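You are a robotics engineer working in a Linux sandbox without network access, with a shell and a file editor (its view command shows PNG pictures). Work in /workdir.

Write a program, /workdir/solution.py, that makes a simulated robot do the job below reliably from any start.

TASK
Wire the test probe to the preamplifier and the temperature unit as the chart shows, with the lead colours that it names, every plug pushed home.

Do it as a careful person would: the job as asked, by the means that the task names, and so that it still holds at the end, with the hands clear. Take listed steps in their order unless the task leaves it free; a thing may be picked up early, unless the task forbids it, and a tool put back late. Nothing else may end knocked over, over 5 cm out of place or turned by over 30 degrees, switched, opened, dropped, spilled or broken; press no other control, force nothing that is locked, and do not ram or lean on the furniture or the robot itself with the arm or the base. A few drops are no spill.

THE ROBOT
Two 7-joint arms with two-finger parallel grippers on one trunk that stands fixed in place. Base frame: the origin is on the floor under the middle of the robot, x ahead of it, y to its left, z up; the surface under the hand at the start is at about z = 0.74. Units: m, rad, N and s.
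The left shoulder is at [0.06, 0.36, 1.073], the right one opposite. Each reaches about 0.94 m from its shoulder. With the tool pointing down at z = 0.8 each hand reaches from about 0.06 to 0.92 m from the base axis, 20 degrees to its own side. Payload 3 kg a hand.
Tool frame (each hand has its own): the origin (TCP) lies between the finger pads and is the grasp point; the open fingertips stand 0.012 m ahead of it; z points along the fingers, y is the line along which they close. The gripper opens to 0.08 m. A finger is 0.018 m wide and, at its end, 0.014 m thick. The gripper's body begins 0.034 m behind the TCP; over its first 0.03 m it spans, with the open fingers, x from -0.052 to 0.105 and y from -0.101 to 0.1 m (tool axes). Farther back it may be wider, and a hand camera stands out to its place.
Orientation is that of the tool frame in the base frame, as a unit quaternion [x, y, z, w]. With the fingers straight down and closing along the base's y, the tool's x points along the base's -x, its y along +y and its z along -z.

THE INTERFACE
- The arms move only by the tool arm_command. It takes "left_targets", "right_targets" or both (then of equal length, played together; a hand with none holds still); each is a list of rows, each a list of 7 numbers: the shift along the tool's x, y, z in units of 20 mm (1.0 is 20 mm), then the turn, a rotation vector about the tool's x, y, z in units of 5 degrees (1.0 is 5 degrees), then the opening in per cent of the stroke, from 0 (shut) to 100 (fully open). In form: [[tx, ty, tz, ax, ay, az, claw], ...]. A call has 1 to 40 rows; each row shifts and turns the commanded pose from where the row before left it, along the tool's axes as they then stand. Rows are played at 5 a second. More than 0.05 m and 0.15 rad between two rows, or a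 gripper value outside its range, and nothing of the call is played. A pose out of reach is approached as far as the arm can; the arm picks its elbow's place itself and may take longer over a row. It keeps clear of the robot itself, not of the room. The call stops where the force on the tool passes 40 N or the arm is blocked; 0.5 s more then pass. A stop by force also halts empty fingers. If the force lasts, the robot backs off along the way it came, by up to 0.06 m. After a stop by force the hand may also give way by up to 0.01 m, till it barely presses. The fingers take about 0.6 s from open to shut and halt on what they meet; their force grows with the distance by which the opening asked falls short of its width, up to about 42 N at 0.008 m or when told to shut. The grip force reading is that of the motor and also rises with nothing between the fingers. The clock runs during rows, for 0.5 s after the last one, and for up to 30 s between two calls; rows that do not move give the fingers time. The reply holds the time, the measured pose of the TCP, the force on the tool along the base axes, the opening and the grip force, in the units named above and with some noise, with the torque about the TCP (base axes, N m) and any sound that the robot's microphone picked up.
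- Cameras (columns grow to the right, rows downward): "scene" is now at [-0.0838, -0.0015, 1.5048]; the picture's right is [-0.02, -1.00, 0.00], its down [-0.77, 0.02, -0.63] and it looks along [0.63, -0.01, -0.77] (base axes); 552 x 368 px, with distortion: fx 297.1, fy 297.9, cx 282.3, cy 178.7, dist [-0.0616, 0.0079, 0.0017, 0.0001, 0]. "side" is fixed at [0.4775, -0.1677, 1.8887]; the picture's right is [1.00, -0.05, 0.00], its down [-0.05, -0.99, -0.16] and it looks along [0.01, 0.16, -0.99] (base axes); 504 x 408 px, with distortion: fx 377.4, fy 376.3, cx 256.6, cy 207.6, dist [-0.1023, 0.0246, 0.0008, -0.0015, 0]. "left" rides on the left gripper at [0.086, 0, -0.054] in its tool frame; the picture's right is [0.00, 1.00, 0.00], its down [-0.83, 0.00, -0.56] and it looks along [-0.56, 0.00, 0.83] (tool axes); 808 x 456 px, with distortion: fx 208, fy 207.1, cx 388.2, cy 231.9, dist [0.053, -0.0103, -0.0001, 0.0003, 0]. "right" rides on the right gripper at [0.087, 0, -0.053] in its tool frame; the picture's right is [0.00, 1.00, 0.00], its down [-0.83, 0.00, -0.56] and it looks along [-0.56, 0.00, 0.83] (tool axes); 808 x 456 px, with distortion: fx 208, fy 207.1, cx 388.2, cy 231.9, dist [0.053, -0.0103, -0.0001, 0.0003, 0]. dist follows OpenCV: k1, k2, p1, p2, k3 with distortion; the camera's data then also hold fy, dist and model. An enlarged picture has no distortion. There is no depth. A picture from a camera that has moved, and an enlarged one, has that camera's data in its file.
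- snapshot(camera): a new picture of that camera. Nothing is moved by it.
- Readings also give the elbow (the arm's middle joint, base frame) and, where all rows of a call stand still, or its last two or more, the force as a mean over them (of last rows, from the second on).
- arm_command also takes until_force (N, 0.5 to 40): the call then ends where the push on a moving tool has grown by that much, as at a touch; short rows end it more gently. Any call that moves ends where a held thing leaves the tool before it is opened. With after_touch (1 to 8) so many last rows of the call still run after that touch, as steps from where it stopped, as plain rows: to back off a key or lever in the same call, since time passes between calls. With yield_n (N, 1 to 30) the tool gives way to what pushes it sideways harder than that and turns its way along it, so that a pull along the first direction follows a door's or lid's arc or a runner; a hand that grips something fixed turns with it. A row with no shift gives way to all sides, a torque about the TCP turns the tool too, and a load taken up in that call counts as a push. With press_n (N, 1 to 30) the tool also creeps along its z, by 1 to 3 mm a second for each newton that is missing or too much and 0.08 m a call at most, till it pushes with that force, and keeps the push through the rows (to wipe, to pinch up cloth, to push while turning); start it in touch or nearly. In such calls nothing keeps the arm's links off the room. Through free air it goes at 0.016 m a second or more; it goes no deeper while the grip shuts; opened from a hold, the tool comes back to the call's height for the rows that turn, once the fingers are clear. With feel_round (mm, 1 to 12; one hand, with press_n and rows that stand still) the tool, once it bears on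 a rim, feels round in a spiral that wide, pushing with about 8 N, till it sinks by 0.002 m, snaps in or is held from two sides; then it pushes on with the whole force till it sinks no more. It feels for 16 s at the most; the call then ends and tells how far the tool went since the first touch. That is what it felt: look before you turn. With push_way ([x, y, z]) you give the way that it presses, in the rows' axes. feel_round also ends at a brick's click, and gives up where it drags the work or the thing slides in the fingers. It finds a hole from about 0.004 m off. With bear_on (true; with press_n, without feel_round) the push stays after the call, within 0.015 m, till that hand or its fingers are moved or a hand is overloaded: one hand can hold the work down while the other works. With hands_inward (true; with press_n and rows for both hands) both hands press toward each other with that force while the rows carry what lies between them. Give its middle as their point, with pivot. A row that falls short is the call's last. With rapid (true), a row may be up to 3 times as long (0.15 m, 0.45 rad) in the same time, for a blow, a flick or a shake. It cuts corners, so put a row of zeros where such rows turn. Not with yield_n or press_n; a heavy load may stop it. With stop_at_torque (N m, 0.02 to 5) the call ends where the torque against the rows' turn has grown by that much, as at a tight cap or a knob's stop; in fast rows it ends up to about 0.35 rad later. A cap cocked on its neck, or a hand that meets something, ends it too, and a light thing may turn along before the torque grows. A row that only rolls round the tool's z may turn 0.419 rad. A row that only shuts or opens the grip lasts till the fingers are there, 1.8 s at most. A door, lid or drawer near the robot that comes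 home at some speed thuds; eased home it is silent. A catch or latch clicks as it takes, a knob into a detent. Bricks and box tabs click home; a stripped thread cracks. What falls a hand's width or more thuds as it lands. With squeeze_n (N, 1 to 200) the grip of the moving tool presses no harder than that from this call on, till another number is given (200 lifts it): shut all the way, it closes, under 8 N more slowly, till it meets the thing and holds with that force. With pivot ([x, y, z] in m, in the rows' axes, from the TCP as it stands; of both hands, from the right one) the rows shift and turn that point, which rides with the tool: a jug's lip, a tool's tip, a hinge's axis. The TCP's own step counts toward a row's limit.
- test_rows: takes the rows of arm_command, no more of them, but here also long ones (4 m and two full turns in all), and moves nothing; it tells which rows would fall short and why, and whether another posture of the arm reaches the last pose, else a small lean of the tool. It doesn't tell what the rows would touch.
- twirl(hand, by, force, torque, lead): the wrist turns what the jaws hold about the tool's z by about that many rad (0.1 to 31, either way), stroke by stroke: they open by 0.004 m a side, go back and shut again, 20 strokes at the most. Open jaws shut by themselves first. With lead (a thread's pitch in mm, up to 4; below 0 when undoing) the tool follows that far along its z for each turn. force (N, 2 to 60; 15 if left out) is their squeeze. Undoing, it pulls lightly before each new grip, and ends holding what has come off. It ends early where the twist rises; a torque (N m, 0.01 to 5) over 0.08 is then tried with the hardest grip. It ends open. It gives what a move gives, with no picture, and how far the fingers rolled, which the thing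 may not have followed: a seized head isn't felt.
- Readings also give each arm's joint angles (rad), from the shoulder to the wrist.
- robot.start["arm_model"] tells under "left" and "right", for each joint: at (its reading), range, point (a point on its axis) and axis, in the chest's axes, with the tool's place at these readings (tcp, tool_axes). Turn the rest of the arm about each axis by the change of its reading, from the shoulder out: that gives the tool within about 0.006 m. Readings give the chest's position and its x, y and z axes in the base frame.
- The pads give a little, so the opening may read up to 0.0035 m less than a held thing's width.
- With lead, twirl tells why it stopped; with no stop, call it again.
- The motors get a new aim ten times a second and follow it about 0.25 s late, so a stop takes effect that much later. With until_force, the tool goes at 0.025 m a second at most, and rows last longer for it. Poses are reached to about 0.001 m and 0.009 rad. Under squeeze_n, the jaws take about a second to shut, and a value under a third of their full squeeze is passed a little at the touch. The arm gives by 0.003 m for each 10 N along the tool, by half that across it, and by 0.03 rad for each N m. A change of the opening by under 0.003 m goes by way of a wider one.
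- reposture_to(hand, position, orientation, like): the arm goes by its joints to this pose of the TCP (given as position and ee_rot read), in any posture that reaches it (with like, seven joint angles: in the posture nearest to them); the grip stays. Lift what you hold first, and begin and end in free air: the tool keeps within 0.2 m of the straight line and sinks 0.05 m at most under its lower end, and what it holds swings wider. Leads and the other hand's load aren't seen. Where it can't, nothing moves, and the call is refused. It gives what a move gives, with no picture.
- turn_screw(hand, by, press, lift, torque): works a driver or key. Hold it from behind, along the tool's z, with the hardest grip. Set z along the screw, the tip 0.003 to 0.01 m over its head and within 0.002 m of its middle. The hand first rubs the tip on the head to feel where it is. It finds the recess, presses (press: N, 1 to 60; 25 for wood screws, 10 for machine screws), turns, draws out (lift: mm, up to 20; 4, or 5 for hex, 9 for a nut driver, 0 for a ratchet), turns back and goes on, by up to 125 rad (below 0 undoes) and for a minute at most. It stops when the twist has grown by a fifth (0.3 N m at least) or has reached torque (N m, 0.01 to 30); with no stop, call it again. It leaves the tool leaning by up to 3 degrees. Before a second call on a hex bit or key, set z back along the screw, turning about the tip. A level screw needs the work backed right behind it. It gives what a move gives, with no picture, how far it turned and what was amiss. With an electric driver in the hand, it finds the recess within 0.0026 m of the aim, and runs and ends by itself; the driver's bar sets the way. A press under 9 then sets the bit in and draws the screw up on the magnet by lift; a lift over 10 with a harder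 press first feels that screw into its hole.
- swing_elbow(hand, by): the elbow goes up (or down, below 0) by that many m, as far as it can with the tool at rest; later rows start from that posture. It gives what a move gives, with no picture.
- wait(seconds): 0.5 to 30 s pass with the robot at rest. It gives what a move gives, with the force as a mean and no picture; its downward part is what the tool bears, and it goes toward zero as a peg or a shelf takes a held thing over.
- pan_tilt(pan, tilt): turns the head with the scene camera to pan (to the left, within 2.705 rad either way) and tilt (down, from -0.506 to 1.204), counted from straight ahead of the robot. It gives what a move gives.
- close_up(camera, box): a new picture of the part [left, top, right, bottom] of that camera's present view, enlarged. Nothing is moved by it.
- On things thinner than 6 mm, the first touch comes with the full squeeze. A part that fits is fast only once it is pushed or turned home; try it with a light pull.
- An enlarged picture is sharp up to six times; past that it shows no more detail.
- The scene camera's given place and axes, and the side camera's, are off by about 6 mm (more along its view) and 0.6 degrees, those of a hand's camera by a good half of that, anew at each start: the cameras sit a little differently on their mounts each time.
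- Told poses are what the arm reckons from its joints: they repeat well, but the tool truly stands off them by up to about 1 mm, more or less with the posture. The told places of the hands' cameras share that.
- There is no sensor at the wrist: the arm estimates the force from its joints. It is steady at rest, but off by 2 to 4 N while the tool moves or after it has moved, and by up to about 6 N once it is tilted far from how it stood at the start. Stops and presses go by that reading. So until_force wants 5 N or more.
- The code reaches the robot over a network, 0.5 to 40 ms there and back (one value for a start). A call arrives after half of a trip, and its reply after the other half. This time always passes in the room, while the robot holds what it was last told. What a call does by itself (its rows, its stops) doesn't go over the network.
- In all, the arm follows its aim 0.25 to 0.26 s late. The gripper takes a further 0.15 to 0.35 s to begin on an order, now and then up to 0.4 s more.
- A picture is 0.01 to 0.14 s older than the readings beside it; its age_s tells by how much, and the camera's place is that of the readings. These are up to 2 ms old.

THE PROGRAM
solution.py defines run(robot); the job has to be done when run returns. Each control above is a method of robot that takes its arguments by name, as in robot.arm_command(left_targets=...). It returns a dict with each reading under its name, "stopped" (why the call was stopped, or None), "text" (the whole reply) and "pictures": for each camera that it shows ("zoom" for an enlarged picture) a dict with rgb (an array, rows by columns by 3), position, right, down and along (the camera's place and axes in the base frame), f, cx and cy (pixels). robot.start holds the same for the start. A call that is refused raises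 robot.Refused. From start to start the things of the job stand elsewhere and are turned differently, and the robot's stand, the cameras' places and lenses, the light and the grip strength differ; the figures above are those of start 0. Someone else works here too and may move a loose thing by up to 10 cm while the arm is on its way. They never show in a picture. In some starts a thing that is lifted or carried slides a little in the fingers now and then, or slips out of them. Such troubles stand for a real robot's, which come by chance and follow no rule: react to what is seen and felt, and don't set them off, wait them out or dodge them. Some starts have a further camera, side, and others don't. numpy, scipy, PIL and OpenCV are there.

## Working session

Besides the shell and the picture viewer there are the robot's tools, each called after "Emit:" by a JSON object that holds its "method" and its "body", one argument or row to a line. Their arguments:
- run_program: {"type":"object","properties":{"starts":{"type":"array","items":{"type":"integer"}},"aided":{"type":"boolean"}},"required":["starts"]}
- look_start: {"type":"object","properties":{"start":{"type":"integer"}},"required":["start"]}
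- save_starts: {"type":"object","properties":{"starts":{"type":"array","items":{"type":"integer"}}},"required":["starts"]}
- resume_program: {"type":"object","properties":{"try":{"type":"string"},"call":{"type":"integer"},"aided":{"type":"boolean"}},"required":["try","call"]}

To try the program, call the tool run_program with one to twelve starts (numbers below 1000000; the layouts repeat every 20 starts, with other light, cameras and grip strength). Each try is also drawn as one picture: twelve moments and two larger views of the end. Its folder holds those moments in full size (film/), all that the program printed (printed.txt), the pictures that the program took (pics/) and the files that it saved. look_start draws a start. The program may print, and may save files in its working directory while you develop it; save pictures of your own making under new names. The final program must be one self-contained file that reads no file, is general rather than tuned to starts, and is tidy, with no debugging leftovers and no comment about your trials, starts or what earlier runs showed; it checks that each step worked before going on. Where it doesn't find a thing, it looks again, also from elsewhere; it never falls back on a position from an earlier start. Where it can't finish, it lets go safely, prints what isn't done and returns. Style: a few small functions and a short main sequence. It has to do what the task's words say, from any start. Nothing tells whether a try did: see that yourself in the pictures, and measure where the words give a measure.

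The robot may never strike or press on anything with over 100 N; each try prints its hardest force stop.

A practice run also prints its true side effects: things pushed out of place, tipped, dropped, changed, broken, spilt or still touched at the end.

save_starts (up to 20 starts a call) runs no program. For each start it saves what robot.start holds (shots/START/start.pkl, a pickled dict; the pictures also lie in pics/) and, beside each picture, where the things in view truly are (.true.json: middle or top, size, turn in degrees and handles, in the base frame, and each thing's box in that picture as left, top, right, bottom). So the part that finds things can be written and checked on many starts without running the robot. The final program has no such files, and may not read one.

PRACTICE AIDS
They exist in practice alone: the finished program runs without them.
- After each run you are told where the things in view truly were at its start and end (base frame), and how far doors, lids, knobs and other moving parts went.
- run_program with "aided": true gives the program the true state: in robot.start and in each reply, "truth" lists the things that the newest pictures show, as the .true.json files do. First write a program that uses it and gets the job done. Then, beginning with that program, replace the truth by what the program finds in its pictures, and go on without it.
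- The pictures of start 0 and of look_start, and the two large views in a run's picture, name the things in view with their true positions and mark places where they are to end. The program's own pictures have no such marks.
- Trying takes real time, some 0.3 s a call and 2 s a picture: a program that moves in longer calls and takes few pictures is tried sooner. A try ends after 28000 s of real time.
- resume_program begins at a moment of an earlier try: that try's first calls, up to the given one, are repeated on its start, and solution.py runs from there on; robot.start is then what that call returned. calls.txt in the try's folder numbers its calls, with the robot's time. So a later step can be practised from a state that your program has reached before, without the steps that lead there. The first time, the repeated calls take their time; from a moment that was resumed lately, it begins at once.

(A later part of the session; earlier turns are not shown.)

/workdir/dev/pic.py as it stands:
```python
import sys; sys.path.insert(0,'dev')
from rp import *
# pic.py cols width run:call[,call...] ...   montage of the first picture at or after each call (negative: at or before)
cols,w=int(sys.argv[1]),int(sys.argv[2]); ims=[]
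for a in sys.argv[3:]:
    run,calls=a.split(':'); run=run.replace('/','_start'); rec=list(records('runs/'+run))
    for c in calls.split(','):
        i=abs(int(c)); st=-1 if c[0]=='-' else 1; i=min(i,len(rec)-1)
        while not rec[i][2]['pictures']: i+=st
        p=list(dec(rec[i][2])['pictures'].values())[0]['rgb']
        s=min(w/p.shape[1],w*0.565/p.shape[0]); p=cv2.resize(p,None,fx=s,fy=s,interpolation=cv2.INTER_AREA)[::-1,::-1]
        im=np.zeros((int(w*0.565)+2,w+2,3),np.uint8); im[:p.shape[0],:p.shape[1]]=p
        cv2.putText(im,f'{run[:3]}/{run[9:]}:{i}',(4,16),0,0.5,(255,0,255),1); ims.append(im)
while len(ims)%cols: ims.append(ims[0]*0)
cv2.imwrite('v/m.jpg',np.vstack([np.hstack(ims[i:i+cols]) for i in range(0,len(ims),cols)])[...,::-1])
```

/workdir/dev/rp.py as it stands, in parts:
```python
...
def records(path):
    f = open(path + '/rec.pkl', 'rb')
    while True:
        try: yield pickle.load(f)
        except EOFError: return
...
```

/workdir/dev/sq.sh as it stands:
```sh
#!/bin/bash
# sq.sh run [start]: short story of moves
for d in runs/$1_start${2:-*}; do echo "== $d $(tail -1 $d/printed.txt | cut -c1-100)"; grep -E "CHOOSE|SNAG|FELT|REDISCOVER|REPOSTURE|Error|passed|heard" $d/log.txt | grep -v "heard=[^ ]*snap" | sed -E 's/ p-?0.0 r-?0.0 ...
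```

```bash
cd /workdir && dev/sq.sh 016 5 | grep -v REPO | tail -n +12 | head -20; awk '{n=substr($1,2)+0} n>=555&&n<=680' runs/016_start5/log.txt | grep -vE "push|cand|align" | sed -E 's/ err=\[[^]]*\]//; s/ q=\[[^]]*\]//; s/stops so far.*//; s/ r-?[0-9.]+\)/)/' | cut -c1-170 | awk '!/w=0.0(79|80|8)/' | tail -n 62
```

```text
[443] SNAG the plug did not go in
[459] CHOOSE 0.679 right Grasp green (0.519 -0.291 y-2.0) (0.606 0.089)
[515] CHOOSE -3.044 left Grasp green (0.522 0.156 y14.5) (0.610 0.192)
[566] CHOOSE 3.265 right CableGrasp red (0.559 -0.244 y-10.0) None
[600] CHOOSE 1.607 right Grasp red (0.529 -0.203 y4.8) (0.611 -0.060)
[657] CHOOSE 1.540 right CableGrasp red (0.499 -0.062 y15.0) None
[670]    t=1148.7 r (0.500 -0.069 0.873 y9.8 p-0.2 r-0.1) w=0.003  heard=pop stops so far=2, the hardest at 40 N
[676] SNAG the right arm did not arrive (stopped in row 1 (right hand): force
[678]    t=1170.2 r (0.418 -0.452 1.099 y0.3 p0.2 r0.3) w=0.079  heard=thud stops so far=2, the hardest at 40 N
[680]    t=1172.1 l (0.471 0.232 0.999 y0.4 p-7.9 r0.1) w=0.079  heard=thud, thud stops so far=2, the hardest at 40 N
[688] SNAG no lead can be taken
[698] SNAG no lead can be taken
[708] SNAG no lead can be taken
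[718] SNAG no lead can be taken
[728] SNAG no lead can be taken
[738] SNAG no lead can be taken
[748] SNAG no lead can be taken
[758] SNAG no lead can be taken
[768] SNAG no lead can be taken
[778] SNAG no lead can be taken
[605]    t=1025.9 r (0.5173 -0.2034 0.7992 y4.9 p22.8) F=[0.5 0.2 0.6] w=0.0499  
[606] MEASURE (0.5279 -0.2024 0.7492 y5.4 p-7.9) 0.4438 clutter 0.0 T[ 0.1  0.4 -0.1] y-1 tilt83
[607]    t=1027.6 r (0.5166 -0.2034 0.7767 y5.8 p14.9) F=[0.4 0.3 0.7] w=0.023  
[608]    t=1028.3 r (0.5208 -0.2029 0.7781 y5.3 p14.9) F=[ 0.2 -0.3  0.9] w=0.023  
[609]    t=1029.8 r (0.5206 -0.2035 0.7607 y5.3 p14.9) F=[-0.4  0.   2.1] w=0.023  
[610]    t=1031.0 r (0.5209 -0.2033 0.7584 y5.4 p14.9) F=[0.  0.2 1.1] w=0.023  
[611]    t=1032.5 r (0.5209 -0.2034 0.7584 y5.4 p14.9) F=[0.3 0.1 1.8] w=0.0147  
[612]    t=1037.5 r (0.5213 -0.2035 0.8717 y5.4 p14.9) F=[ 0.5 -0.7 -0.6] w=0.0147  
[613]    t=1053.9 r (0.5191 -0.2044 1.2690 y0.1 p23.0) F=[ 0.6  0.4 -0.4] w=0.0147  
[614]    t=1058.8 r (0.6268 -0.2051 1.2694 y0.2 p23.0) F=[-0.7 -0.9  0.7] w=0.0147  
[615]    t=1061.7 r (0.6269 -0.2050 1.2088 y0.2 p23.0) F=[-0.1  0.6  1.1] w=0.0147  
[616]    t=1065.4 r (0.5772 -0.2052 1.1494 y0.2 p23.0) F=[0.7 0.3 0.8] w=0.0147  
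[616] LAID (0.547 -0.195 0.754 y153 t60) (0.585 -0.205 1.141 y1 t91)
[617]    t=1077.4 r (0.5332 -0.0636 0.9032 y2.1 p22.8) F=[-0.3 -0.5  0.6] w=0.0147  
[618] STANCE (0.5884 -0.0609 0.7932 y1.4 p23.0) 0.0063
[619]    t=1079.9 r (0.5634 -0.0618 0.8710 y1.7 p22.8) F=[ 0.4 -0.4  0. ] w=0.0147  
[620]    t=1083.5 r (0.5640 -0.0613 0.7924 y1.7 p23.0) F=[ 0.7 -0.1  0.3] w=0.0147  
[621] SIGHT (-0.0000 0.0000 -0.0010 y-0.0 p2.1) 0.3694 true in hand T[ 0.   0.1 -0.8] y0 tilt91
[622]    t=1084.6 r (0.5690 -0.0617 0.7925 y1.7 p22.8) F=[0.9 0.4 1.1] w=0.0147  
[623]    t=1085.3 r (0.5716 -0.0610 0.7927 y1.7 p22.8) F=[1.1 0.  1.4] w=0.0147  
[624]    t=1086.4 r (0.5735 -0.0610 0.7924 y1.7 p23.0) F=[0.6 0.6 1.4] w=0.0147  
[625]    t=1087.5 r (0.5756 -0.0607 0.7925 y1.7 p23.0) F=[0.6 0.6 1.4] w=0.0147  
[626]    t=1088.6 r (0.5775 -0.0612 0.7925 y1.7 p23.0) F=[-0.4 -1.3  1.1] w=0.0147  
[627]    t=1089.7 r (0.5792 -0.0610 0.7926 y1.7 p23.0) F=[ 0.3 -0.9  1.9] w=0.0147  
[628]    t=1090.9 r (0.5809 -0.0603 0.7931 y1.7 p23.0) F=[-0.6  0.4  2.6] w=0.0147  
[629]    t=1092.0 r (0.5820 -0.0603 0.7932 y1.8 p22.8) F=[-2.6  0.6  1. ] w=0.0147  
[630]    t=1093.1 r (0.5833 -0.0603 0.7930 y1.8 p22.8) F=[-5.6 -0.8  1.4] w=0.0147  
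[631]    t=1094.2 r (0.5841 -0.0601 0.7932 y1.8 p22.7) F=[-7.3 -0.7  1.7] w=0.0147  
[632]    t=1095.3 r (0.5844 -0.0601 0.7932 y1.8 p22.7) F=[-8.2 -0.9  1.9] w=0.0147  
[633]    t=1096.5 r (0.5849 -0.0602 0.7932 y1.8 p22.7) F=[-10.1  -1.2   2.1] w=0.0147  
[634]    t=1097.6 r (0.5865 -0.0602 0.7931 y1.8 p22.7) F=[-8.3 -1.   2.2] w=0.0147  
[635]    t=1098.7 r (0.5875 -0.0603 0.7933 y1.8 p22.7) F=[-7.1 -0.6  2. ] w=0.0147  
[636]    t=1099.8 r (0.5875 -0.0603 0.7933 y1.8 p22.7) F=[-7.2 -0.6  2.1] w=0.0147  
[637]    t=1100.9 r (0.5888 -0.0601 0.7932 y1.8 p22.7) F=[-7.5 -1.1  2.4] w=0.0147  heard=snap 
[638]    t=1102.0 r (0.5892 -0.0600 0.7931 y1.8 p22.7) F=[-10.9  -1.6   5.1] w=0.0147  
[639]    t=1102.7 r (0.5891 -0.0601 0.7931 y1.8 p22.8) F=[0.1 1.9 0.1] w=0.0147  
[640]    t=1104.3 r (0.5892 -0.0605 0.7923 y1.3 p22.8) F=[-0.4  0.   0. ] w=0.0258  
[641]    t=1105.8 r (0.5803 -0.0610 0.8710 y1.4 p23.0) F=[-0.9 -0.2  0.4] w=0.0258  
[644] REPOSTURE (0.4196 -0.4504 1.1002 y-0.1 p-0.2) [-0.3, -0.6, 0.0, 2.5, 0.0, 1.2, -0.2]
[655] SURVEY r(0.5647 -0.1389 0.7480 y-65.5 ) 22
[656] PLACE red (0.5405 -0.2054 0.7480 y0.0 p-0.0) 0.6938
[657] CHOOSE 1.5402 right CableGrasp red (0.4995 -0.0627 0.7422 y15.0 p-0.0) skew 0.0 clutter 0.0 None
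[659]    t=1128.5 r (0.4995 -0.0633 1.0610 y14.8 p0.1) F=[ 1.1 -0.4  0.2] w=0.0497  
[660]    t=1130.8 r (0.5003 -0.0620 0.8727 y14.8 p0.1) F=[ 1.1 -0.6 -0.1] w=0.0497  
[661] CABLE (0.5025 -0.0687 0.7422 y10.0 p-0.0)
[662]    t=1135.4 r (0.5037 -0.0678 0.7742 y10.2 p0.3) F=[ 1.8 -0.2  0.8] w=0.0126  
[663]    t=1136.1 r (0.5025 -0.0682 0.7726 y9.8 p-0.2) F=[0.  0.7 0.8] w=0.0126  
[664]    t=1137.6 r (0.5026 -0.0684 0.7556 y9.8 p-0.4) F=[ 0.3 -0.1  0.5] w=0.0126  
[665]    t=1138.9 r (0.5027 -0.0682 0.7527 y9.8 p-0.2) F=[ 1.  -0.2  0.2] w=0.0126  
[666]    t=1140.5 r (0.5027 -0.0682 0.7527 y9.8 p-0.2) F=[ 1.3 -0.1 -0.1] w=0.003  
[667]    t=1144.1 r (0.5047 -0.0694 0.8190 y9.6 p-0.3) F=[ 4.7  0.  -2.5] w=0.003 stopped in row 3 (right hand): the force on the tool changed by as much as was asked; th
[668]    t=1145.8 r (0.5020 -0.0687 0.8372 y9.8 p-0.3) F=[ 3.6  1.6 -2.2] w=0.003 stopped in row 2 (right hand): the force on the tool changed by as much as was asked; th
[669]    t=1147.0 r (0.5017 -0.0684 0.8425 y9.9 p-0.4) F=[ 3.8  2.  -5.4] w=0.003 stopped in row 1 (right hand): the force on the tool changed by as much as was asked; th
[670]    t=1148.7 r (0.5009 -0.0690 0.8738 y9.8 p-0.2) F=[ 0.5 -0.1 -0.8] w=0.003  heard=pop 
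[670] PLACE red (0.4405 -0.1454 0.7480 y0.0 p-0.0) 0.6908
[671]    t=1154.6 r (0.4051 -0.1460 0.9079 y0.2 p0.3) F=[ 1.3  0.1 -0.4] w=0.003  
[672]    t=1161.4 r (0.3347 -0.1462 0.7675 y0.2 p0.3) F=[ 0.4 -0.3 -0.4] w=0.003  
[673]    t=1162.5 r (0.3350 -0.1466 0.7566 y0.2 p0.3) F=[1.5 0.  0.4] w=0.003  
[674]    t=1163.8 r (0.3348 -0.1465 0.7533 y0.1 p0.3) F=[1.4 0.2 0.2] w=0.003  
[675]    t=1165.7 r (0.3348 -0.1465 0.7533 y0.1 p0.2) F=[1.3 0.2 0.4] w=0.014  
[676]    t=1167.6 r (0.3343 -0.1463 0.8717 y0.1 p0.2) F=[ 0.6 -0.3 -1.5] w=0.014  
[676] SNAG the right arm did not arrive (stopped in row 1 (right hand): the force on the tool changed by as much as was asked; the commanded pose now lies on the row's li
```

```bash
cd /workdir && cp solution.py dev/sol016.py && grep -nE "^ *(67[3-8])\b" runs/016_start5/calls.txt | cut -c1-150; cat > solution.py <<'E'
import cv2
def run(robot):
    def shot(n):
        for c in ('scene','right'):
            cv2.imwrite(f'{n}_{c}.jpg', robot.snapshot(camera=c)['pictures'][c]['rgb'][...,::-1])
    robot.pan_tilt(pan=-0.3, tilt=1.1)
    shot('a')
    robot.arm_command(right_targets=[[0,0,0,0,0,0,18]]*3)
    robot.arm_command(right_targets=[[0,0,-1,0,0,0,18]]*6)
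    shot('b')
    robot.wait(seconds=4)
    shot('c')
E
```

```text
673:673 1162.5 s arm_command
674:674 1163.8 s arm_command
675:675 1165.7 s arm_command
676:676 1167.6 s arm_command
677:677 1167.7 s test_rows
678:678 1170.2 s arm_command
```

Emit:
{"method": "resume_program", "body": {
  "try": "016_start5",
  "call": 674
}}

```text
start 5: the program ran to its end; ended at 1173 s after 10 calls; force stops 2, the hardest at 40 N; side effects: coax red is still touched; picture: runs/017_start5/film.png
truly, at the start (base frame, m): blue lead middle [0.413, 0.264, 0.743]; blue plug middle [0.505, 0.377, 0.748], turned -66.0 degrees; blue plug middle [0.558, 0.256, 0.748], turned -66.0 degrees; red lead middle [0.378, 0.07, 0.743]; red plug middle [0.469, 0.163, 0.748], turned -80.0 degrees; red plug middle [0.538, 0.036, 0.748], turned -81.0 degrees; yellow lead middle [0.389, 0.066, 0.744]; yellow plug middle [0.533, 0.082, 0.748], turned -110.0 degrees; yellow plug middle [0.489, -0.042, 0.748], turned -111.0 degrees; green lead middle [0.391, -0.22, 0.743]; green plug middle [0.523, -0.158, 0.748], turned -92.0 degrees; green plug middle [0.519, -0.29, 0.748], turned -92.0 degrees; temperature unit middle [0.716, -0.231, 0.793], turned -104.0 degrees; test probe middle [0.68, 0.017, 0.88], turned -88.0 degrees; preamplifier middle [0.691, 0.264, 0.793], turned -93.0 degrees
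truly, at the end (base frame, m): blue lead middle [0.47, 0.152, 0.758]; blue plug middle [0.599, 0.244, 0.785], turned -93.0 degrees; blue plug middle [0.585, 0.053, 0.785], turned -95.0 degrees; red lead middle [0.37, -0.102, 0.797]; red plug middle [0.536, -0.128, 0.748], turned -125.0 degrees; red plug middle [0.365, -0.183, 0.8], turned -120.0 degrees; yellow lead middle [0.483, 0.154, 0.758]; yellow plug middle [0.602, 0.293, 0.785], turned -92.0 degrees; yellow plug middle [0.581, 0.004, 0.785], turned -95.0 degrees; green lead middle [0.466, 0.154, 0.76]; green plug middle [0.597, 0.194, 0.785], turned -93.0 degrees; green plug middle [0.589, 0.103, 0.785], turned -95.0 degrees; test probe middle [0.668, 0.021, 0.88], turned -95.0 degrees; temperature unit middle [0.732, -0.234, 0.793], turned -106.0 degrees; preamplifier middle [0.691, 0.264, 0.793], turned -93.0 degrees
```

```bash
cd /workdir && cp dev/sol016.py solution.py; python3 - <<'E'
import cv2,numpy as np
d='runs/017_start5/'
r=[]
for n in 'ac':
    s=cv2.imread(d+n+'_scene.jpg'); h=cv2.imread(d+n+'_right.jpg')[::-1,::-1]
    s=cv2.resize(s[130:330,150:450],None,fx=1.8,fy=1.8); h=cv2.resize(h,(638,360))
    r.append(np.hstack([s,h]))
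cv2.imwrite('v/m.jpg',np.vstack(r))
E
```

```text
(no output)
```

View /workdir/v/m.jpg

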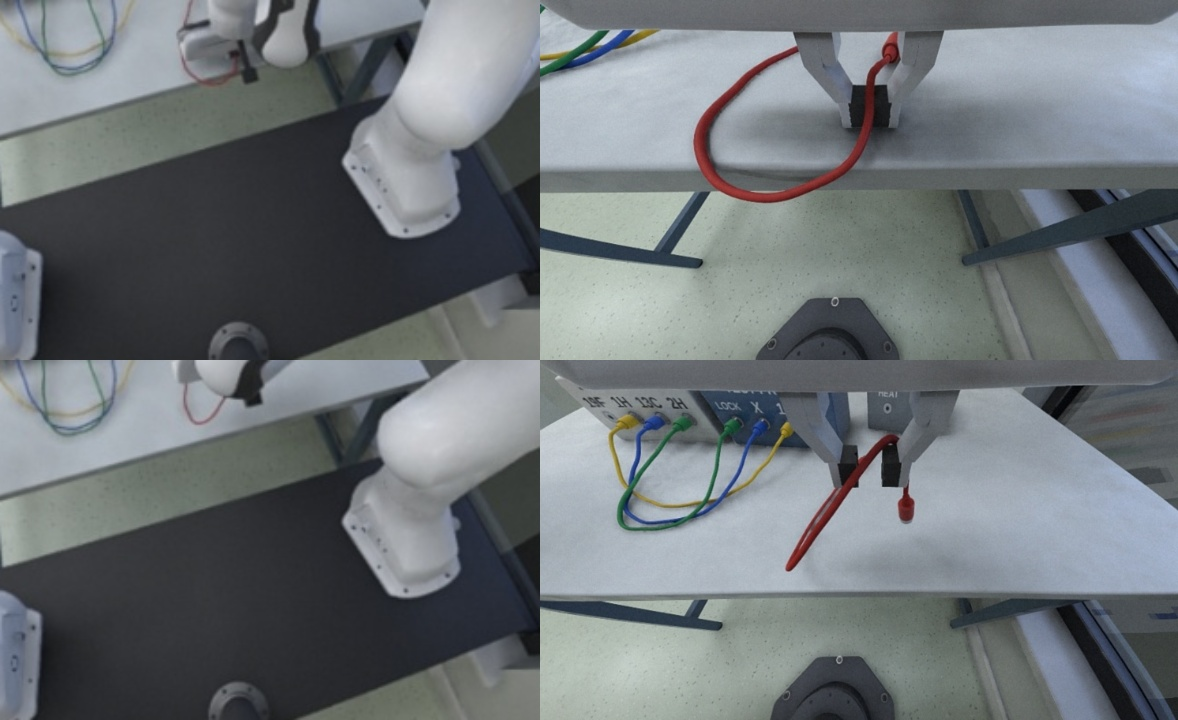

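```bash
cd /workdir && dev/sq.sh 016 6 | grep -vE "REPO|passed its" | tail -n +7 | cut -c1-110 | head -32; dev/sq.sh 016 10 | grep -vE "REPO|passed its" | cut -c1-110 | head -48
```

```text
[276] CHOOSE -0.540 right Grasp red (0.492 -0.192 y0.7) (0.648 -0.169)
[348] SNAG the plug did not go in
[350] SNAG the right arm did not arrive (stopped in row 4 (right hand): the arm was blocked; the commanded pos
[352] SNAG the right arm did not arrive (stopped in row 2 (right hand): the arm was blocked; the commanded pos
[354] SNAG the right arm did not arrive (stopped in row 2 (right hand): the arm was blocked; the commanded pos
[356] SNAG the right arm did not arrive (stopped in row 2 (right hand): the arm was blocked; the commanded pos
[358] SNAG the right arm did not arrive (stopped in row 3 (right hand): the arm was blocked; the commanded pos
[360] SNAG the right arm did not arrive (stopped in row 2 (right hand): the arm was blocked; the commanded pos
[362] SNAG the right arm did not arrive (stopped in row 2 (right hand): the arm was blocked (forearm on someth
[364] SNAG the right arm did not arrive (stopped in row 3 (right hand): the arm was blocked; the commanded pos
[366] SNAG the right arm did not arrive (stopped in row 2 (right hand): the arm was blocked; the commanded pos
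[368] SNAG the right arm did not arrive (stopped in row 2 (right hand): the arm was blocked (forearm on someth
[370] SNAG the right arm did not arrive (stopped in row 3 (right hand): the arm was blocked; the commanded pos
[372] SNAG the right arm did not arrive (stopped in row 3 (right hand): the arm was blocked; the commanded pos
[388] CHOOSE 0.366 left Grasp yellow (0.421 0.208 y40.0) (0.563 0.300)
[442] CHOOSE -2.860 left Grasp yellow (0.499 0.080 y-40.3) skew 15 (0.579 -0.006)
[492] CHOOSE 0.761 right CableGrasp red (0.449 -0.196 y0.0) None
[522] CHOOSE 0.463 right Grasp red (0.499 -0.210 y-0.0) (0.658 -0.171)
[587] SNAG the plug did not go in
[603] CHOOSE 0.774 left Grasp blue (0.518 0.272 y13.1) (0.563 0.251)
[612]    t=889.1 l (0.511 0.272 0.767 y13.0 p22.9 r-0.2) w=0.023 stopped in row 5 (left hand): force
[614] SNAG something is in the way of the fingers
[628] CHOOSE 1.347 left Grasp blue (0.488 0.401 y13.4) skew -30 (0.563 0.251)
[684] CHOOSE -2.529 left Grasp blue (0.504 0.104 y-24.6) (0.582 0.042)
[731] CHOOSE 1.506 right CableGrasp red (0.430 -0.197 y0.0) None
[740] SNAG something is in the way of the fingers
[766] CHOOSE 2.736 right CableGrasp red (0.470 -0.198 y-5.0) clutter 0.006 None
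[775] SNAG something is in the way of the fingers
[803] CHOOSE 2.882 left Grasp green (0.412 -0.174 y13.4) skew 30 clutter 0.052 (0.564 0.201)
[815] SNAG something is in the way of the fingers
[867] CHOOSE 4.003 right CableGrasp red (0.433 -0.199 y0.0) None
[901] CHOOSE 2.466 right Grasp red (0.498 -0.215 y-0.4) (0.667 -0.174)
== runs/016_start10 Not done: these leads are not wired: red
[56] CHOOSE -0.069 right Grasp red (0.469 -0.057 y11.8) (0.584 -0.160)
[110] CHOOSE -0.441 right CableGrasp red (0.519 -0.282 y-30.0) None
[140] CHOOSE -1.647 right Grasp red (0.473 -0.322 y-62.1) skew 30 clutter 0.024 (0.669 -0.257)
[179] CHOOSE -1.579 right Grasp red (0.515 -0.310 y-36.1) clutter 0.018 (0.669 -0.258)
[223] FELT the tool's z of: [3.491, -5.236]
[243] SNAG the plug did not go in
[259] CHOOSE -1.248 right Grasp red (0.519 -0.269 y-32.5) skew 30 (0.669 -0.258)
[324] SNAG the plug did not go in
[338] CHOOSE 0.245 right Grasp yellow (0.490 -0.106 y-19.6) (0.584 -0.110)
[395] CHOOSE -2.881 left Grasp yellow (0.484 0.066 y55.1) skew -15 (0.564 0.190)
[445] CHOOSE 0.501 right Grasp blue (0.421 0.154 y3.8) clutter 0.003 (0.584 -0.060)
[501] CHOOSE -2.704 left Grasp blue (0.472 0.061 y71.5) skew -30 (0.564 0.141)
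[553] CHOOSE 0.458 right Grasp green (0.561 -0.335 y-4.7) (0.584 -0.010)
[625] SNAG the plug did not go in
[639] CHOOSE 0.607 right Grasp red (0.514 -0.285 y-40.9) skew 15 (0.674 -0.264)
[669]    t=1104.2 r (0.661 -0.261 0.791 y-20.8 p21.5 r27.1) w=0.014 stopped in row 2 (right hand): the force o
[681] FELT  the tool's z of: [3.142, -2.967]
[686]    t=1131.8 r (0.664 -0.258 0.792 y-23.1 p22.0 r28.4) w=0.014 stopped in row 2 (right hand): the force o
[695] SNAG the plug did not go in
[711] CHOOSE 1.110 right Grasp red (0.497 -0.281 y-46.3) skew 15 (0.690 -0.263)
[781] SNAG the plug did not go in
[797] CHOOSE 1.155 left Grasp green (0.394 -0.075 y-59.5) skew 15 (0.565 0.091)
[827] FELT , -0.583, -0.138, 2.548, -0.086, 1.175, -0.171]
[853] CHOOSE -1.962 left Grasp green (0.416 -0.039 y-76.2) clutter 0.003 (0.585 -0.010)
[869] REDISCOVER (0.595 -0.074)
[911] CHOOSE 2.206 right CableGrasp red (0.463 -0.224 y-55.0) None
[941] CHOOSE 0.449 right Grasp red (0.480 -0.302 y-29.9) (0.692 -0.259)
[960]    t=1590.5 r (0.666 -0.248 0.792 y-25.4 p20.7 r27.3) w=0.014 stopped in row 1 (right hand): the force o
[983] CHOOSE 3.032 right CableGrasp red (0.444 -0.254 y-30.0) None
[1013] CHOOSE 3.524 right CableGrasp red (0.438 -0.270 y-40.0) None
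[1043] CHOOSE 3.457 right Grasp red (0.478 -0.298 y-29.3) (0.705 -0.255)
[1061]    t=1756.9 r (0.660 -0.245 0.794 y-25.8 p20.6 r27.2) w=0.014 stopped in row 2 (right hand): the force 
[1084] CHOOSE 4.517 right CableGrasp red (0.440 -0.243 y-30.0) None
[1114] CHOOSE 4.570 right Grasp red (0.460 -0.309 y-48.9) (0.706 -0.255)
[1132]    t=1871.2 r (0.660 -0.247 0.793 y-25.5 p20.5 r27.3) w=0.014 stopped in row 2 (right hand): the force 
[1155] CHOOSE 3.994 right Grasp red (0.584 -0.262 y-8.5) skew 30 (0.706 -0.255)
[1161] SNAG the plug is no longer there
[1175] CHOOSE 8.137 right CableGrasp red (0.409 -0.191 y-20.0) None
[1205] CHOOSE 5.545 right Grasp red (0.564 -0.200 y45.7) skew -15 (0.706 -0.255)
[1216] SNAG something is in the way of the fingers
[1230] CHOOSE 7.149 right CableGrasp red (0.516 -0.240 y20.0) None
[1260] CHOOSE 7.537 right CableGrasp red (0.432 -0.276 y-30.0) None
[1290] CHOOSE 8.058 right CableGrasp red (0.427 -0.271 y-35.0) None
[1320] CHOOSE 8.515 right CableGrasp red (0.424 -0.271 y-40.0) None
[1350] CHOOSE 9.035 right CableGrasp red (0.428 -0.274 y-35.0) None
[1380] CHOOSE 9.527 right CableGrasp red (0.433 -0.276 y-35.0) None
[1410] CHOOSE 10.022 right CableGrasp red (0.424 -0.272 y-40.0) None
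```

```bash
cd /workdir && sh(){ awk -v a=$2 -v b=$3 '{n=substr($1,2)+0} n>=a&&n<=b' runs/${1/\//_start}/log.txt | grep -vE "push|cand|align" | sed -E 's/ err=\[[^]]*\]//; s/stops so far.*//; s/ +/ /g' | cut -c1-${W:-200}; echo; }; declare -f sh > dev/sh.fn; W=230 sh 016/6 345 378 | awk 'NR<9||NR>26' ; sh 016/10 155 166; W=150 sh 016/6 737 740;  W=150 sh 016/6 609 613; python3 dev/pic.py 3 430 016/6:-609,-738,-773,-812 016/10:-1212,-1158
```

```text
[345] t=502.0 r (0.4852 -0.1949 0.7597 y-0.0 p23.1 r-0.3) F=[-2.8 1.9 1.4] w=0.0149 q=[-1.0, 1.1, 1.1, 2.5, -2.1, 0.9, 1.7] 
[346] t=503.3 r (0.4854 -0.1949 0.7569 y-0.0 p23.1 r-0.3) F=[-3. 1.2 2.4] w=0.0149 q=[-1.0, 1.1, 1.1, 2.5, -2.1, 0.9, 1.7] 
[347] t=504.8 r (0.4854 -0.1949 0.7569 y-0.0 p23.1 r-0.3) F=[-3.2 1.2 2.5] w=0.026 q=[-1.0, 1.1, 1.1, 2.5, -2.1, 0.9, 1.7] 
[348] t=506.7 r (0.4742 -0.1951 0.8712 y-0.0 p23.1 r-0.3) F=[-0.9 -0.9 1.1] w=0.026 q=[-1.2, 1.0, 1.5, 2.6, -1.8, 0.9, 1.6] 
[348] SNAG the plug did not go in
[350] t=508.0 r (0.4597 -0.2580 0.9308 y0.7 p17.6 r-0.2) F=[-1.2 3.5 0.6] w=0.0798 q=[-1.6, 1.0, 1.8, 2.7, -1.5, 1.0, 1.2] stopped in row 4 (right hand): the arm was blocked; the commanded pose is now the measured the right forear
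[350] SNAG the right arm did not arrive (stopped in row 4 (right hand): the arm was blocked; the commanded pose is now the measured one)
[352] t=509.8 r (0.4577 -0.2577 0.9338 y0.9 p17.6 r-0.2) F=[-1.4 0.8 1.3] w=0.0798 q=[-1.6, 1.0, 1.8, 2.7, -1.5, 1.0, 1.2] stopped in row 2 (right hand): the arm was blocked; the commanded pose is now the measured the right forear
[370] SNAG the right arm did not arrive (stopped in row 3 (right hand): the arm was blocked; the commanded pose is now the measured one)
[372] t=526.5 r (0.4334 -0.3640 1.0319 y1.9 p7.9 r-0.2) F=[-1.2 -0.1 -0.1] w=0.0798 q=[-2.1, 1.0, 2.2, 2.7, -0.9, 1.2, 0.6] stopped in row 3 (right hand): the arm was blocked; the commanded pose is now the measured the right forea
[372] SNAG the right arm did not arrive (stopped in row 3 (right hand): the arm was blocked; the commanded pose is now the measured one)
[374] t=527.6 r (0.4199 -0.4493 1.0998 y0.1 p0.2 r0.3) F=[-1.2 1. 0.5] w=0.0798 q=[-2.2, 1.1, 2.2, 2.5, -0.8, 1.5, 0.4] hardest press of base, trunk or arm so far=43 N 
[375] REPOSTURE (0.4193 -0.4499 1.0999 y0.2 p-0.2 r0.1) [-0.3, -0.6, 0.0, 2.6, 0.0, 1.2, -0.3]
[376] t=533.3 r (0.4206 -0.4497 1.1005 y0.0 p-0.1 r0.0) F=[-2.5 -0.2 1. ] w=0.0798 q=[-0.3, -0.6, 0.0, 2.5, 0.0, 1.2, -0.2] hardest press of base, trunk or arm so far=43 N 
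[378] t=535.1 l (0.4228 0.2389 1.0012 y0.2 p-7.7 r0.0) F=[-0.9 2.1 -1.8] w=0.0798 q=[-0.2, -0.4, 0.5, 2.6, 0.3, 1.0, 0.1] hardest press of base, trunk or arm so far=43 N 

[155] t=249.3 r (0.6235 -0.2539 0.8714 y-19.8 p20.5 r26.7) F=[-0.6 0.9 0.9] w=0.015 q=[-2.6, -0.4, 2.8, 2.2, 1.6, 0.3, -1.0] 
[156] t=253.3 r (0.6228 -0.2541 0.7927 y-19.9 p20.6 r26.7) F=[-0.6 -0.1 1.8] w=0.015 q=[-2.3, -0.6, 2.5, 2.2, 2.0, 0.5, -1.2] stopped in row 9 (right hand): the force on the tool passed its limit at 4
[157] t=257.0 r (0.6230 -0.2535 0.8727 y-19.9 p20.6 r26.7) F=[-0.6 1.8 -0.5] w=0.0147 q=[-2.1, -0.5, 2.3, 2.3, 1.7, 0.5, -0.9] 
[157] PLACE red (0.4944 -0.2978 0.7480 y0.0 p-0.0 r0.0) 1.1781
[158] t=262.3 r (0.5162 -0.2973 0.8725 y0.0 p23.2 r0.3) F=[1. 1.7 0.5] w=0.0147 q=[-1.8, -0.3, 2.2, 2.6, 1.5, 0.1, -1.0] 
[159] t=267.0 r (0.4855 -0.2982 0.7704 y0.1 p23.0 r0.2) F=[1.1 0.7 0.7] w=0.0147 q=[-1.9, -0.7, 2.3, 2.5, 2.2, 0.3, -1.5] 
[160] t=268.2 r (0.4859 -0.2975 0.7595 y0.1 p23.0 r0.2) F=[0.9 0.5 1.7] w=0.0147 q=[-1.9, -0.7, 2.3, 2.5, 2.2, 0.3, -1.6] 
[161] t=269.3 r (0.4860 -0.2974 0.7573 y0.0 p23.0 r0.3) F=[0.4 0.2 0.8] w=0.0147 q=[-1.9, -0.7, 2.3, 2.5, 2.2, 0.3, -1.6] 
[162] t=270.6 r (0.4860 -0.2976 0.7565 y0.1 p23.0 r0.2) F=[0.3 0.6 1.2] w=0.0266 q=[-1.9, -0.7, 2.3, 2.5, 2.2, 0.3, -1.6] 
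[163] t=272.6 r (0.4755 -0.2976 0.8718 y0.0 p22.8 r0.3) F=[ 0.4 0.7 -0.2] w=0.0266 q=[-1.9, -0.2, 2.3, 2.7, 1.6, -0.1, -1.1] 
[163] SNAG the right arm did not arrive (stopped in row 9 (right hand): the force on the tool passed its limit at 40 N (the readings are from after the stop); the commanded pose is now the measured on
[165] t=275.6 r (0.4198 -0.4508 1.1002 y0.2 p0.2 r0.1) F=[ 0.7 -0.2 -0.1] w=0.0794 q=[-1.1, -0.8, 0.7, 2.5, 0.5, 1.3, -0.7] 
[166] REPOSTURE (0.4202 -0.4501 1.0995 y0.1 p0.2 r-0.0) [-0.1, -0.6, -0.1, 2.6, -0.1, 1.2, -0.2]

[737] t=1089.6 r (0.4330 -0.1968 0.7732 y-0.2 p0.1 r0.0) F=[-1.2 0.5 1.2] w=0.0128 q=[0.1, 0.3, 0.2, 2.6, -0.5, 0.2, 0.8] hardest press of base, trunk
[738] t=1091.0 r (0.4335 -0.1978 0.7656 y-0.2 p-0.0 r0.0) F=[-1.7 -1.4 1.7] w=0.0126 q=[0.1, 0.4, 0.2, 2.6, -0.5, 0.2, 0.8] stopped in row 5 (right ha
[739] t=1092.5 r (0.4340 -0.1971 0.7665 y-0.2 p0.1 r0.2) F=[-0.2 -0.6 3.9] w=0.0237 q=[0.1, 0.4, 0.2, 2.6, -0.5, 0.2, 0.8] hardest press of base, trun
[740] t=1094.5 r (0.4323 -0.1969 0.8719 y-0.2 p0.1 r0.1) F=[-0.9 0.8 -0.2] w=0.0237 q=[-0.1, -0.0, 0.5, 2.7, 0.0, 0.4, 0.4] hardest press of base, tru
[740] SNAG something is in the way of the fingers

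[609] MEASURE (0.5188 0.2737 0.7491 y12.9 p-3.9 r0.0) 0.428 clutter 0.0062 T[ 1. -1. -1.] y0 tilt90
[609] FLAT (0.5201 0.2740 0.7480 y12.9 p-0.0 r0.0) 0.4159 T[-0.3 -0.9 0. ] y0 tilt90
[610] t=887.0 l (0.5098 0.2744 0.7774 y12.6 p23.5 r0.7) F=[1.9 1.7 6.2] w=0.0231 q=[-0.5, 0.5, 0.6, 2.4, -2.0, 0.4, 2.1] hardest press of base, trunk 
[611] t=887.7 l (0.5111 0.2727 0.7760 y13.0 p23.1 r0.2) F=[-2.6 5.1 5.6] w=0.0235 q=[-0.5, 0.5, 0.6, 2.4, -1.9, 0.4, 2.1] hardest press of base, trunk
[612] t=889.1 l (0.5116 0.2720 0.7677 y13.0 p22.9 r-0.2) F=[-0.3 0.3 -1.4] w=0.0231 q=[-0.6, 0.5, 0.6, 2.4, -2.0, 0.4, 2.1] stopped in row 5 (left han
[613] t=890.6 l (0.5114 0.2714 0.7686 y13.0 p22.9 r-0.2) F=[-1.4 -0.1 -2.3] w=0.0349 q=[-0.6, 0.5, 0.6, 2.4, -2.0, 0.4, 2.1] hardest press of base, tr
```

View /workdir/v/m.jpg

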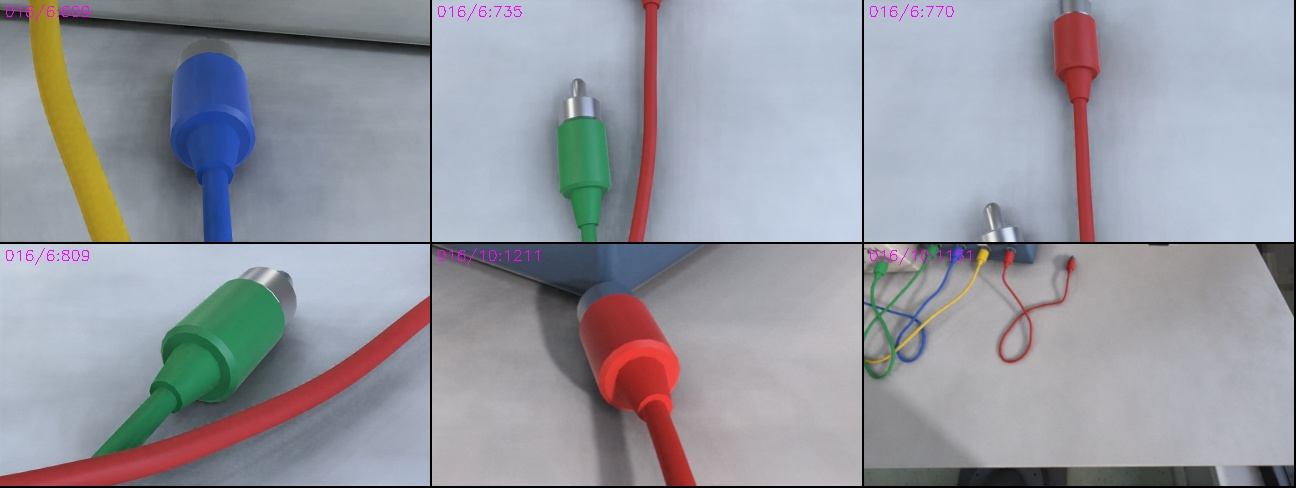

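```bash
cd /workdir; cmp solution.py dev/sol016.py && cat > dev/elb.py <<'E'
import sys; sys.path.insert(0,'dev')
from rp import *
import re
for d in sorted(glob.glob(f'runs/{sys.argv[1]}_start*')):
    rec=list(records(d)); o=''
    for s in ('left','right'):
        E=[(r[s+'_elbow'][2],i) for i,(n,k,r) in enumerate(rec) if s+'_elbow' in r]
        z,i=min(E); r=rec[i][2]
        o+=f" | {s[0]} min@{i} {np.round(r[s+'_elbow'],2)} tcp {np.round(r[s+'_position'],2)} n<1.15:{sum(e<1.15 for e,_ in E)}"
    print(d[5:],o)
E
python3 dev/elb.py 016; python3 - <<'E'
import sys; sys.path.insert(0,'/workdir/dev')
from rp import *
rec=list(records('/workdir/runs/016_start6'))
print(rec[350][2]['text'][-420:]); print([l for l in rec[362][2]['text'].splitlines() if 'forearm' in l])
for i in (109,113,114,118,121,122,124,125,170,173,174,177,178,276,278,279,288,289,291,292,340,343,344,348,350):
    r=rec[i][2]
    if 'right_elbow' in r: print(i,np.round(r['right_position'],2),np.round(r['right_elbow'],2),np.round(r['right_joint angles'],1))
E
```

```text
016_start10  | l min@892 [0.14 0.08 1.22] tcp [0.58 0.   0.8 ] n<1.15:0 | r min@960 [ 0.27 -0.6   1.11] tcp [ 0.67 -0.25  0.79] n<1.15:3
016_start11  | l min@91 [0.32 0.22 1.21] tcp [ 0.68 -0.04  0.79] n<1.15:0 | r min@402 [ 0.3  -0.16  1.18] tcp [0.69 0.11 0.79] n<1.15:0
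016_start4  | l min@635 [0.18 0.12 1.26] tcp [ 0.57 -0.01  0.79] n<1.15:0 | r min@537 [ 0.   -0.66  1.2 ] tcp [ 0.42 -0.45  1.1 ] n<1.15:0
016_start5  | l min@549 [0.3  0.47 1.26] tcp [0.59 0.19 0.79] n<1.15:0 | r min@434 [ 0.19 -0.09  1.2 ] tcp [ 0.64 -0.18  0.79] n<1.15:0
016_start6  | l min@813 [0.1  0.07 1.21] tcp [ 0.41 -0.18  0.76] n<1.15:0 | r min@338 [ 0.31 -0.57  1.11] tcp [ 0.64 -0.17  0.79] n<1.15:47
016_start7  | l min@105 [0.32 0.2  1.19] tcp [ 0.57 -0.16  0.79] n<1.15:0 | r min@310 [ 0.14 -0.08  1.23] tcp [0.49 0.13 0.76] n<1.15:0
016_start8  | l min@353 [0.29 0.2  1.23] tcp [ 0.67 -0.    0.79] n<1.15:0 | r min@418 [ 0.32 -0.18  1.17] tcp [0.66 0.15 0.79] n<1.15:0
016_start9  | l min@223 [0.03 0.06 1.19] tcp [ 0.44 -0.01  0.76] n<1.15:0 | r min@325 [ 0.09 -0.09  1.26] tcp [ 0.45 -0.09  0.76] n<1.15:0
8, -0.6221, 1.255]
right joints allow a turn about the tool's z of: [0.873, -4.712]
the right forearm leant on something, up to 52 N
chest position: [0.0006, 0.0005, 1.073]
chest axes: [[1.0, -0.0003, -0.0005], [0.0003, 1.0, -0.0005], [0.0005, 0.0005, 1.0]]
head pan, tilt: [-0.007, 0.92]
stops so far: 3, the hardest at 40 N
stopped in row 4 (right hand): the arm was blocked; the commanded pose is now the measured one
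['the right forearm leant on something, up to 25 N', 'stopped in row 2 (right hand): the arm was blocked (forearm on something outside); the commanded pose is now the measured one']
114 [ 0.49 -0.14  0.8 ] [ 0.26 -0.34  1.33] [-0.1  0.4  0.4  2.4 -1.7  0.3  2. ]
118 [ 0.49 -0.14  0.76] [ 0.3  -0.37  1.3 ] [-0.2  0.6  0.6  2.4 -1.9  0.4  2.1]
121 [ 0.49 -0.14  0.87] [ 0.2  -0.35  1.37] [-0.4  0.2  0.7  2.5 -1.3  0.3  1.6]
122 [ 0.57 -0.14  0.9 ] [ 0.22 -0.35  1.36] [-0.3  0.3  0.7  2.3 -1.   0.5  1.6]
124 [ 0.59 -0.15  0.87] [ 0.24 -0.3   1.34] [ 0.4  0.4 -0.2  2.4 -0.6 -0.3  1.3]
125 [ 0.59 -0.15  0.79] [ 0.29 -0.25  1.28] [ 0.5  0.6 -0.3  2.4 -0.5 -0.5  1.3]
170 [ 0.62 -0.16  0.79] [ 0.3  -0.27  1.28] [ 0.4  0.7 -0.2  2.3 -0.5 -0.4  1.3]
173 [ 0.51 -0.19  0.87] [ 0.18 -0.3   1.37] [ 0.9  0.2 -0.6  2.6 -0.8  0.   1.1]
174 [ 0.48 -0.19  0.77] [ 0.21 -0.16  1.28] [ 1.2  0.7 -0.9  2.6 -0.8 -0.4  1.4]
177 [ 0.48 -0.19  0.76] [ 0.21 -0.15  1.27] [ 1.2  0.8 -0.9  2.6 -0.8 -0.5  1.4]
178 [ 0.47 -0.19  0.87] [ 0.15 -0.29  1.38] [ 1.4  0.2 -1.1  2.7 -1.  -0.   1.3]
278 [ 0.48 -0.19  1.06] [-0.02 -0.31  1.39] [-0.1 -0.5  0.5  2.7  0.1  0.5  0.3]
279 [ 0.48 -0.19  0.87] [ 0.19 -0.4   1.37] [-0.9  0.2  1.1  2.6 -1.5  0.3  1.6]
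288 [ 0.48 -0.19  0.87] [ 0.19 -0.4   1.37] [-0.8  0.2  1.1  2.6 -1.5  0.3  1.6]
289 [ 0.58 -0.14  0.9 ] [ 0.24 -0.4   1.34] [-0.6  0.5  1.   2.3 -1.2  0.7  1.7]
291 [ 0.61 -0.16  0.87] [ 0.29 -0.53  1.24] [-0.9  0.9  1.2  2.2 -1.9  0.5  2. ]
292 [ 0.62 -0.16  0.79] [ 0.31 -0.55  1.15] [-0.9  1.2  1.1  2.2 -2.2  0.6  2.1]
340 [ 0.64 -0.17  0.79] [ 0.31 -0.57  1.11] [-0.9  1.4  1.2  2.1 -2.2  0.7  1.9]
343 [ 0.51 -0.19  0.87] [ 0.24 -0.58  1.24] [-1.2  1.   1.4  2.5 -1.8  0.9  1.5]
344 [ 0.48 -0.19  0.77] [ 0.28 -0.57  1.19] [-1.   1.1  1.2  2.5 -2.1  0.9  1.7]
348 [ 0.47 -0.2   0.87] [ 0.22 -0.58  1.25] [-1.2  1.   1.5  2.6 -1.8  0.9  1.6]
350 [ 0.46 -0.26  0.93] [ 0.13 -0.62  1.25] [-1.6  1.   1.8  2.7 -1.5  1.   1.2]
```

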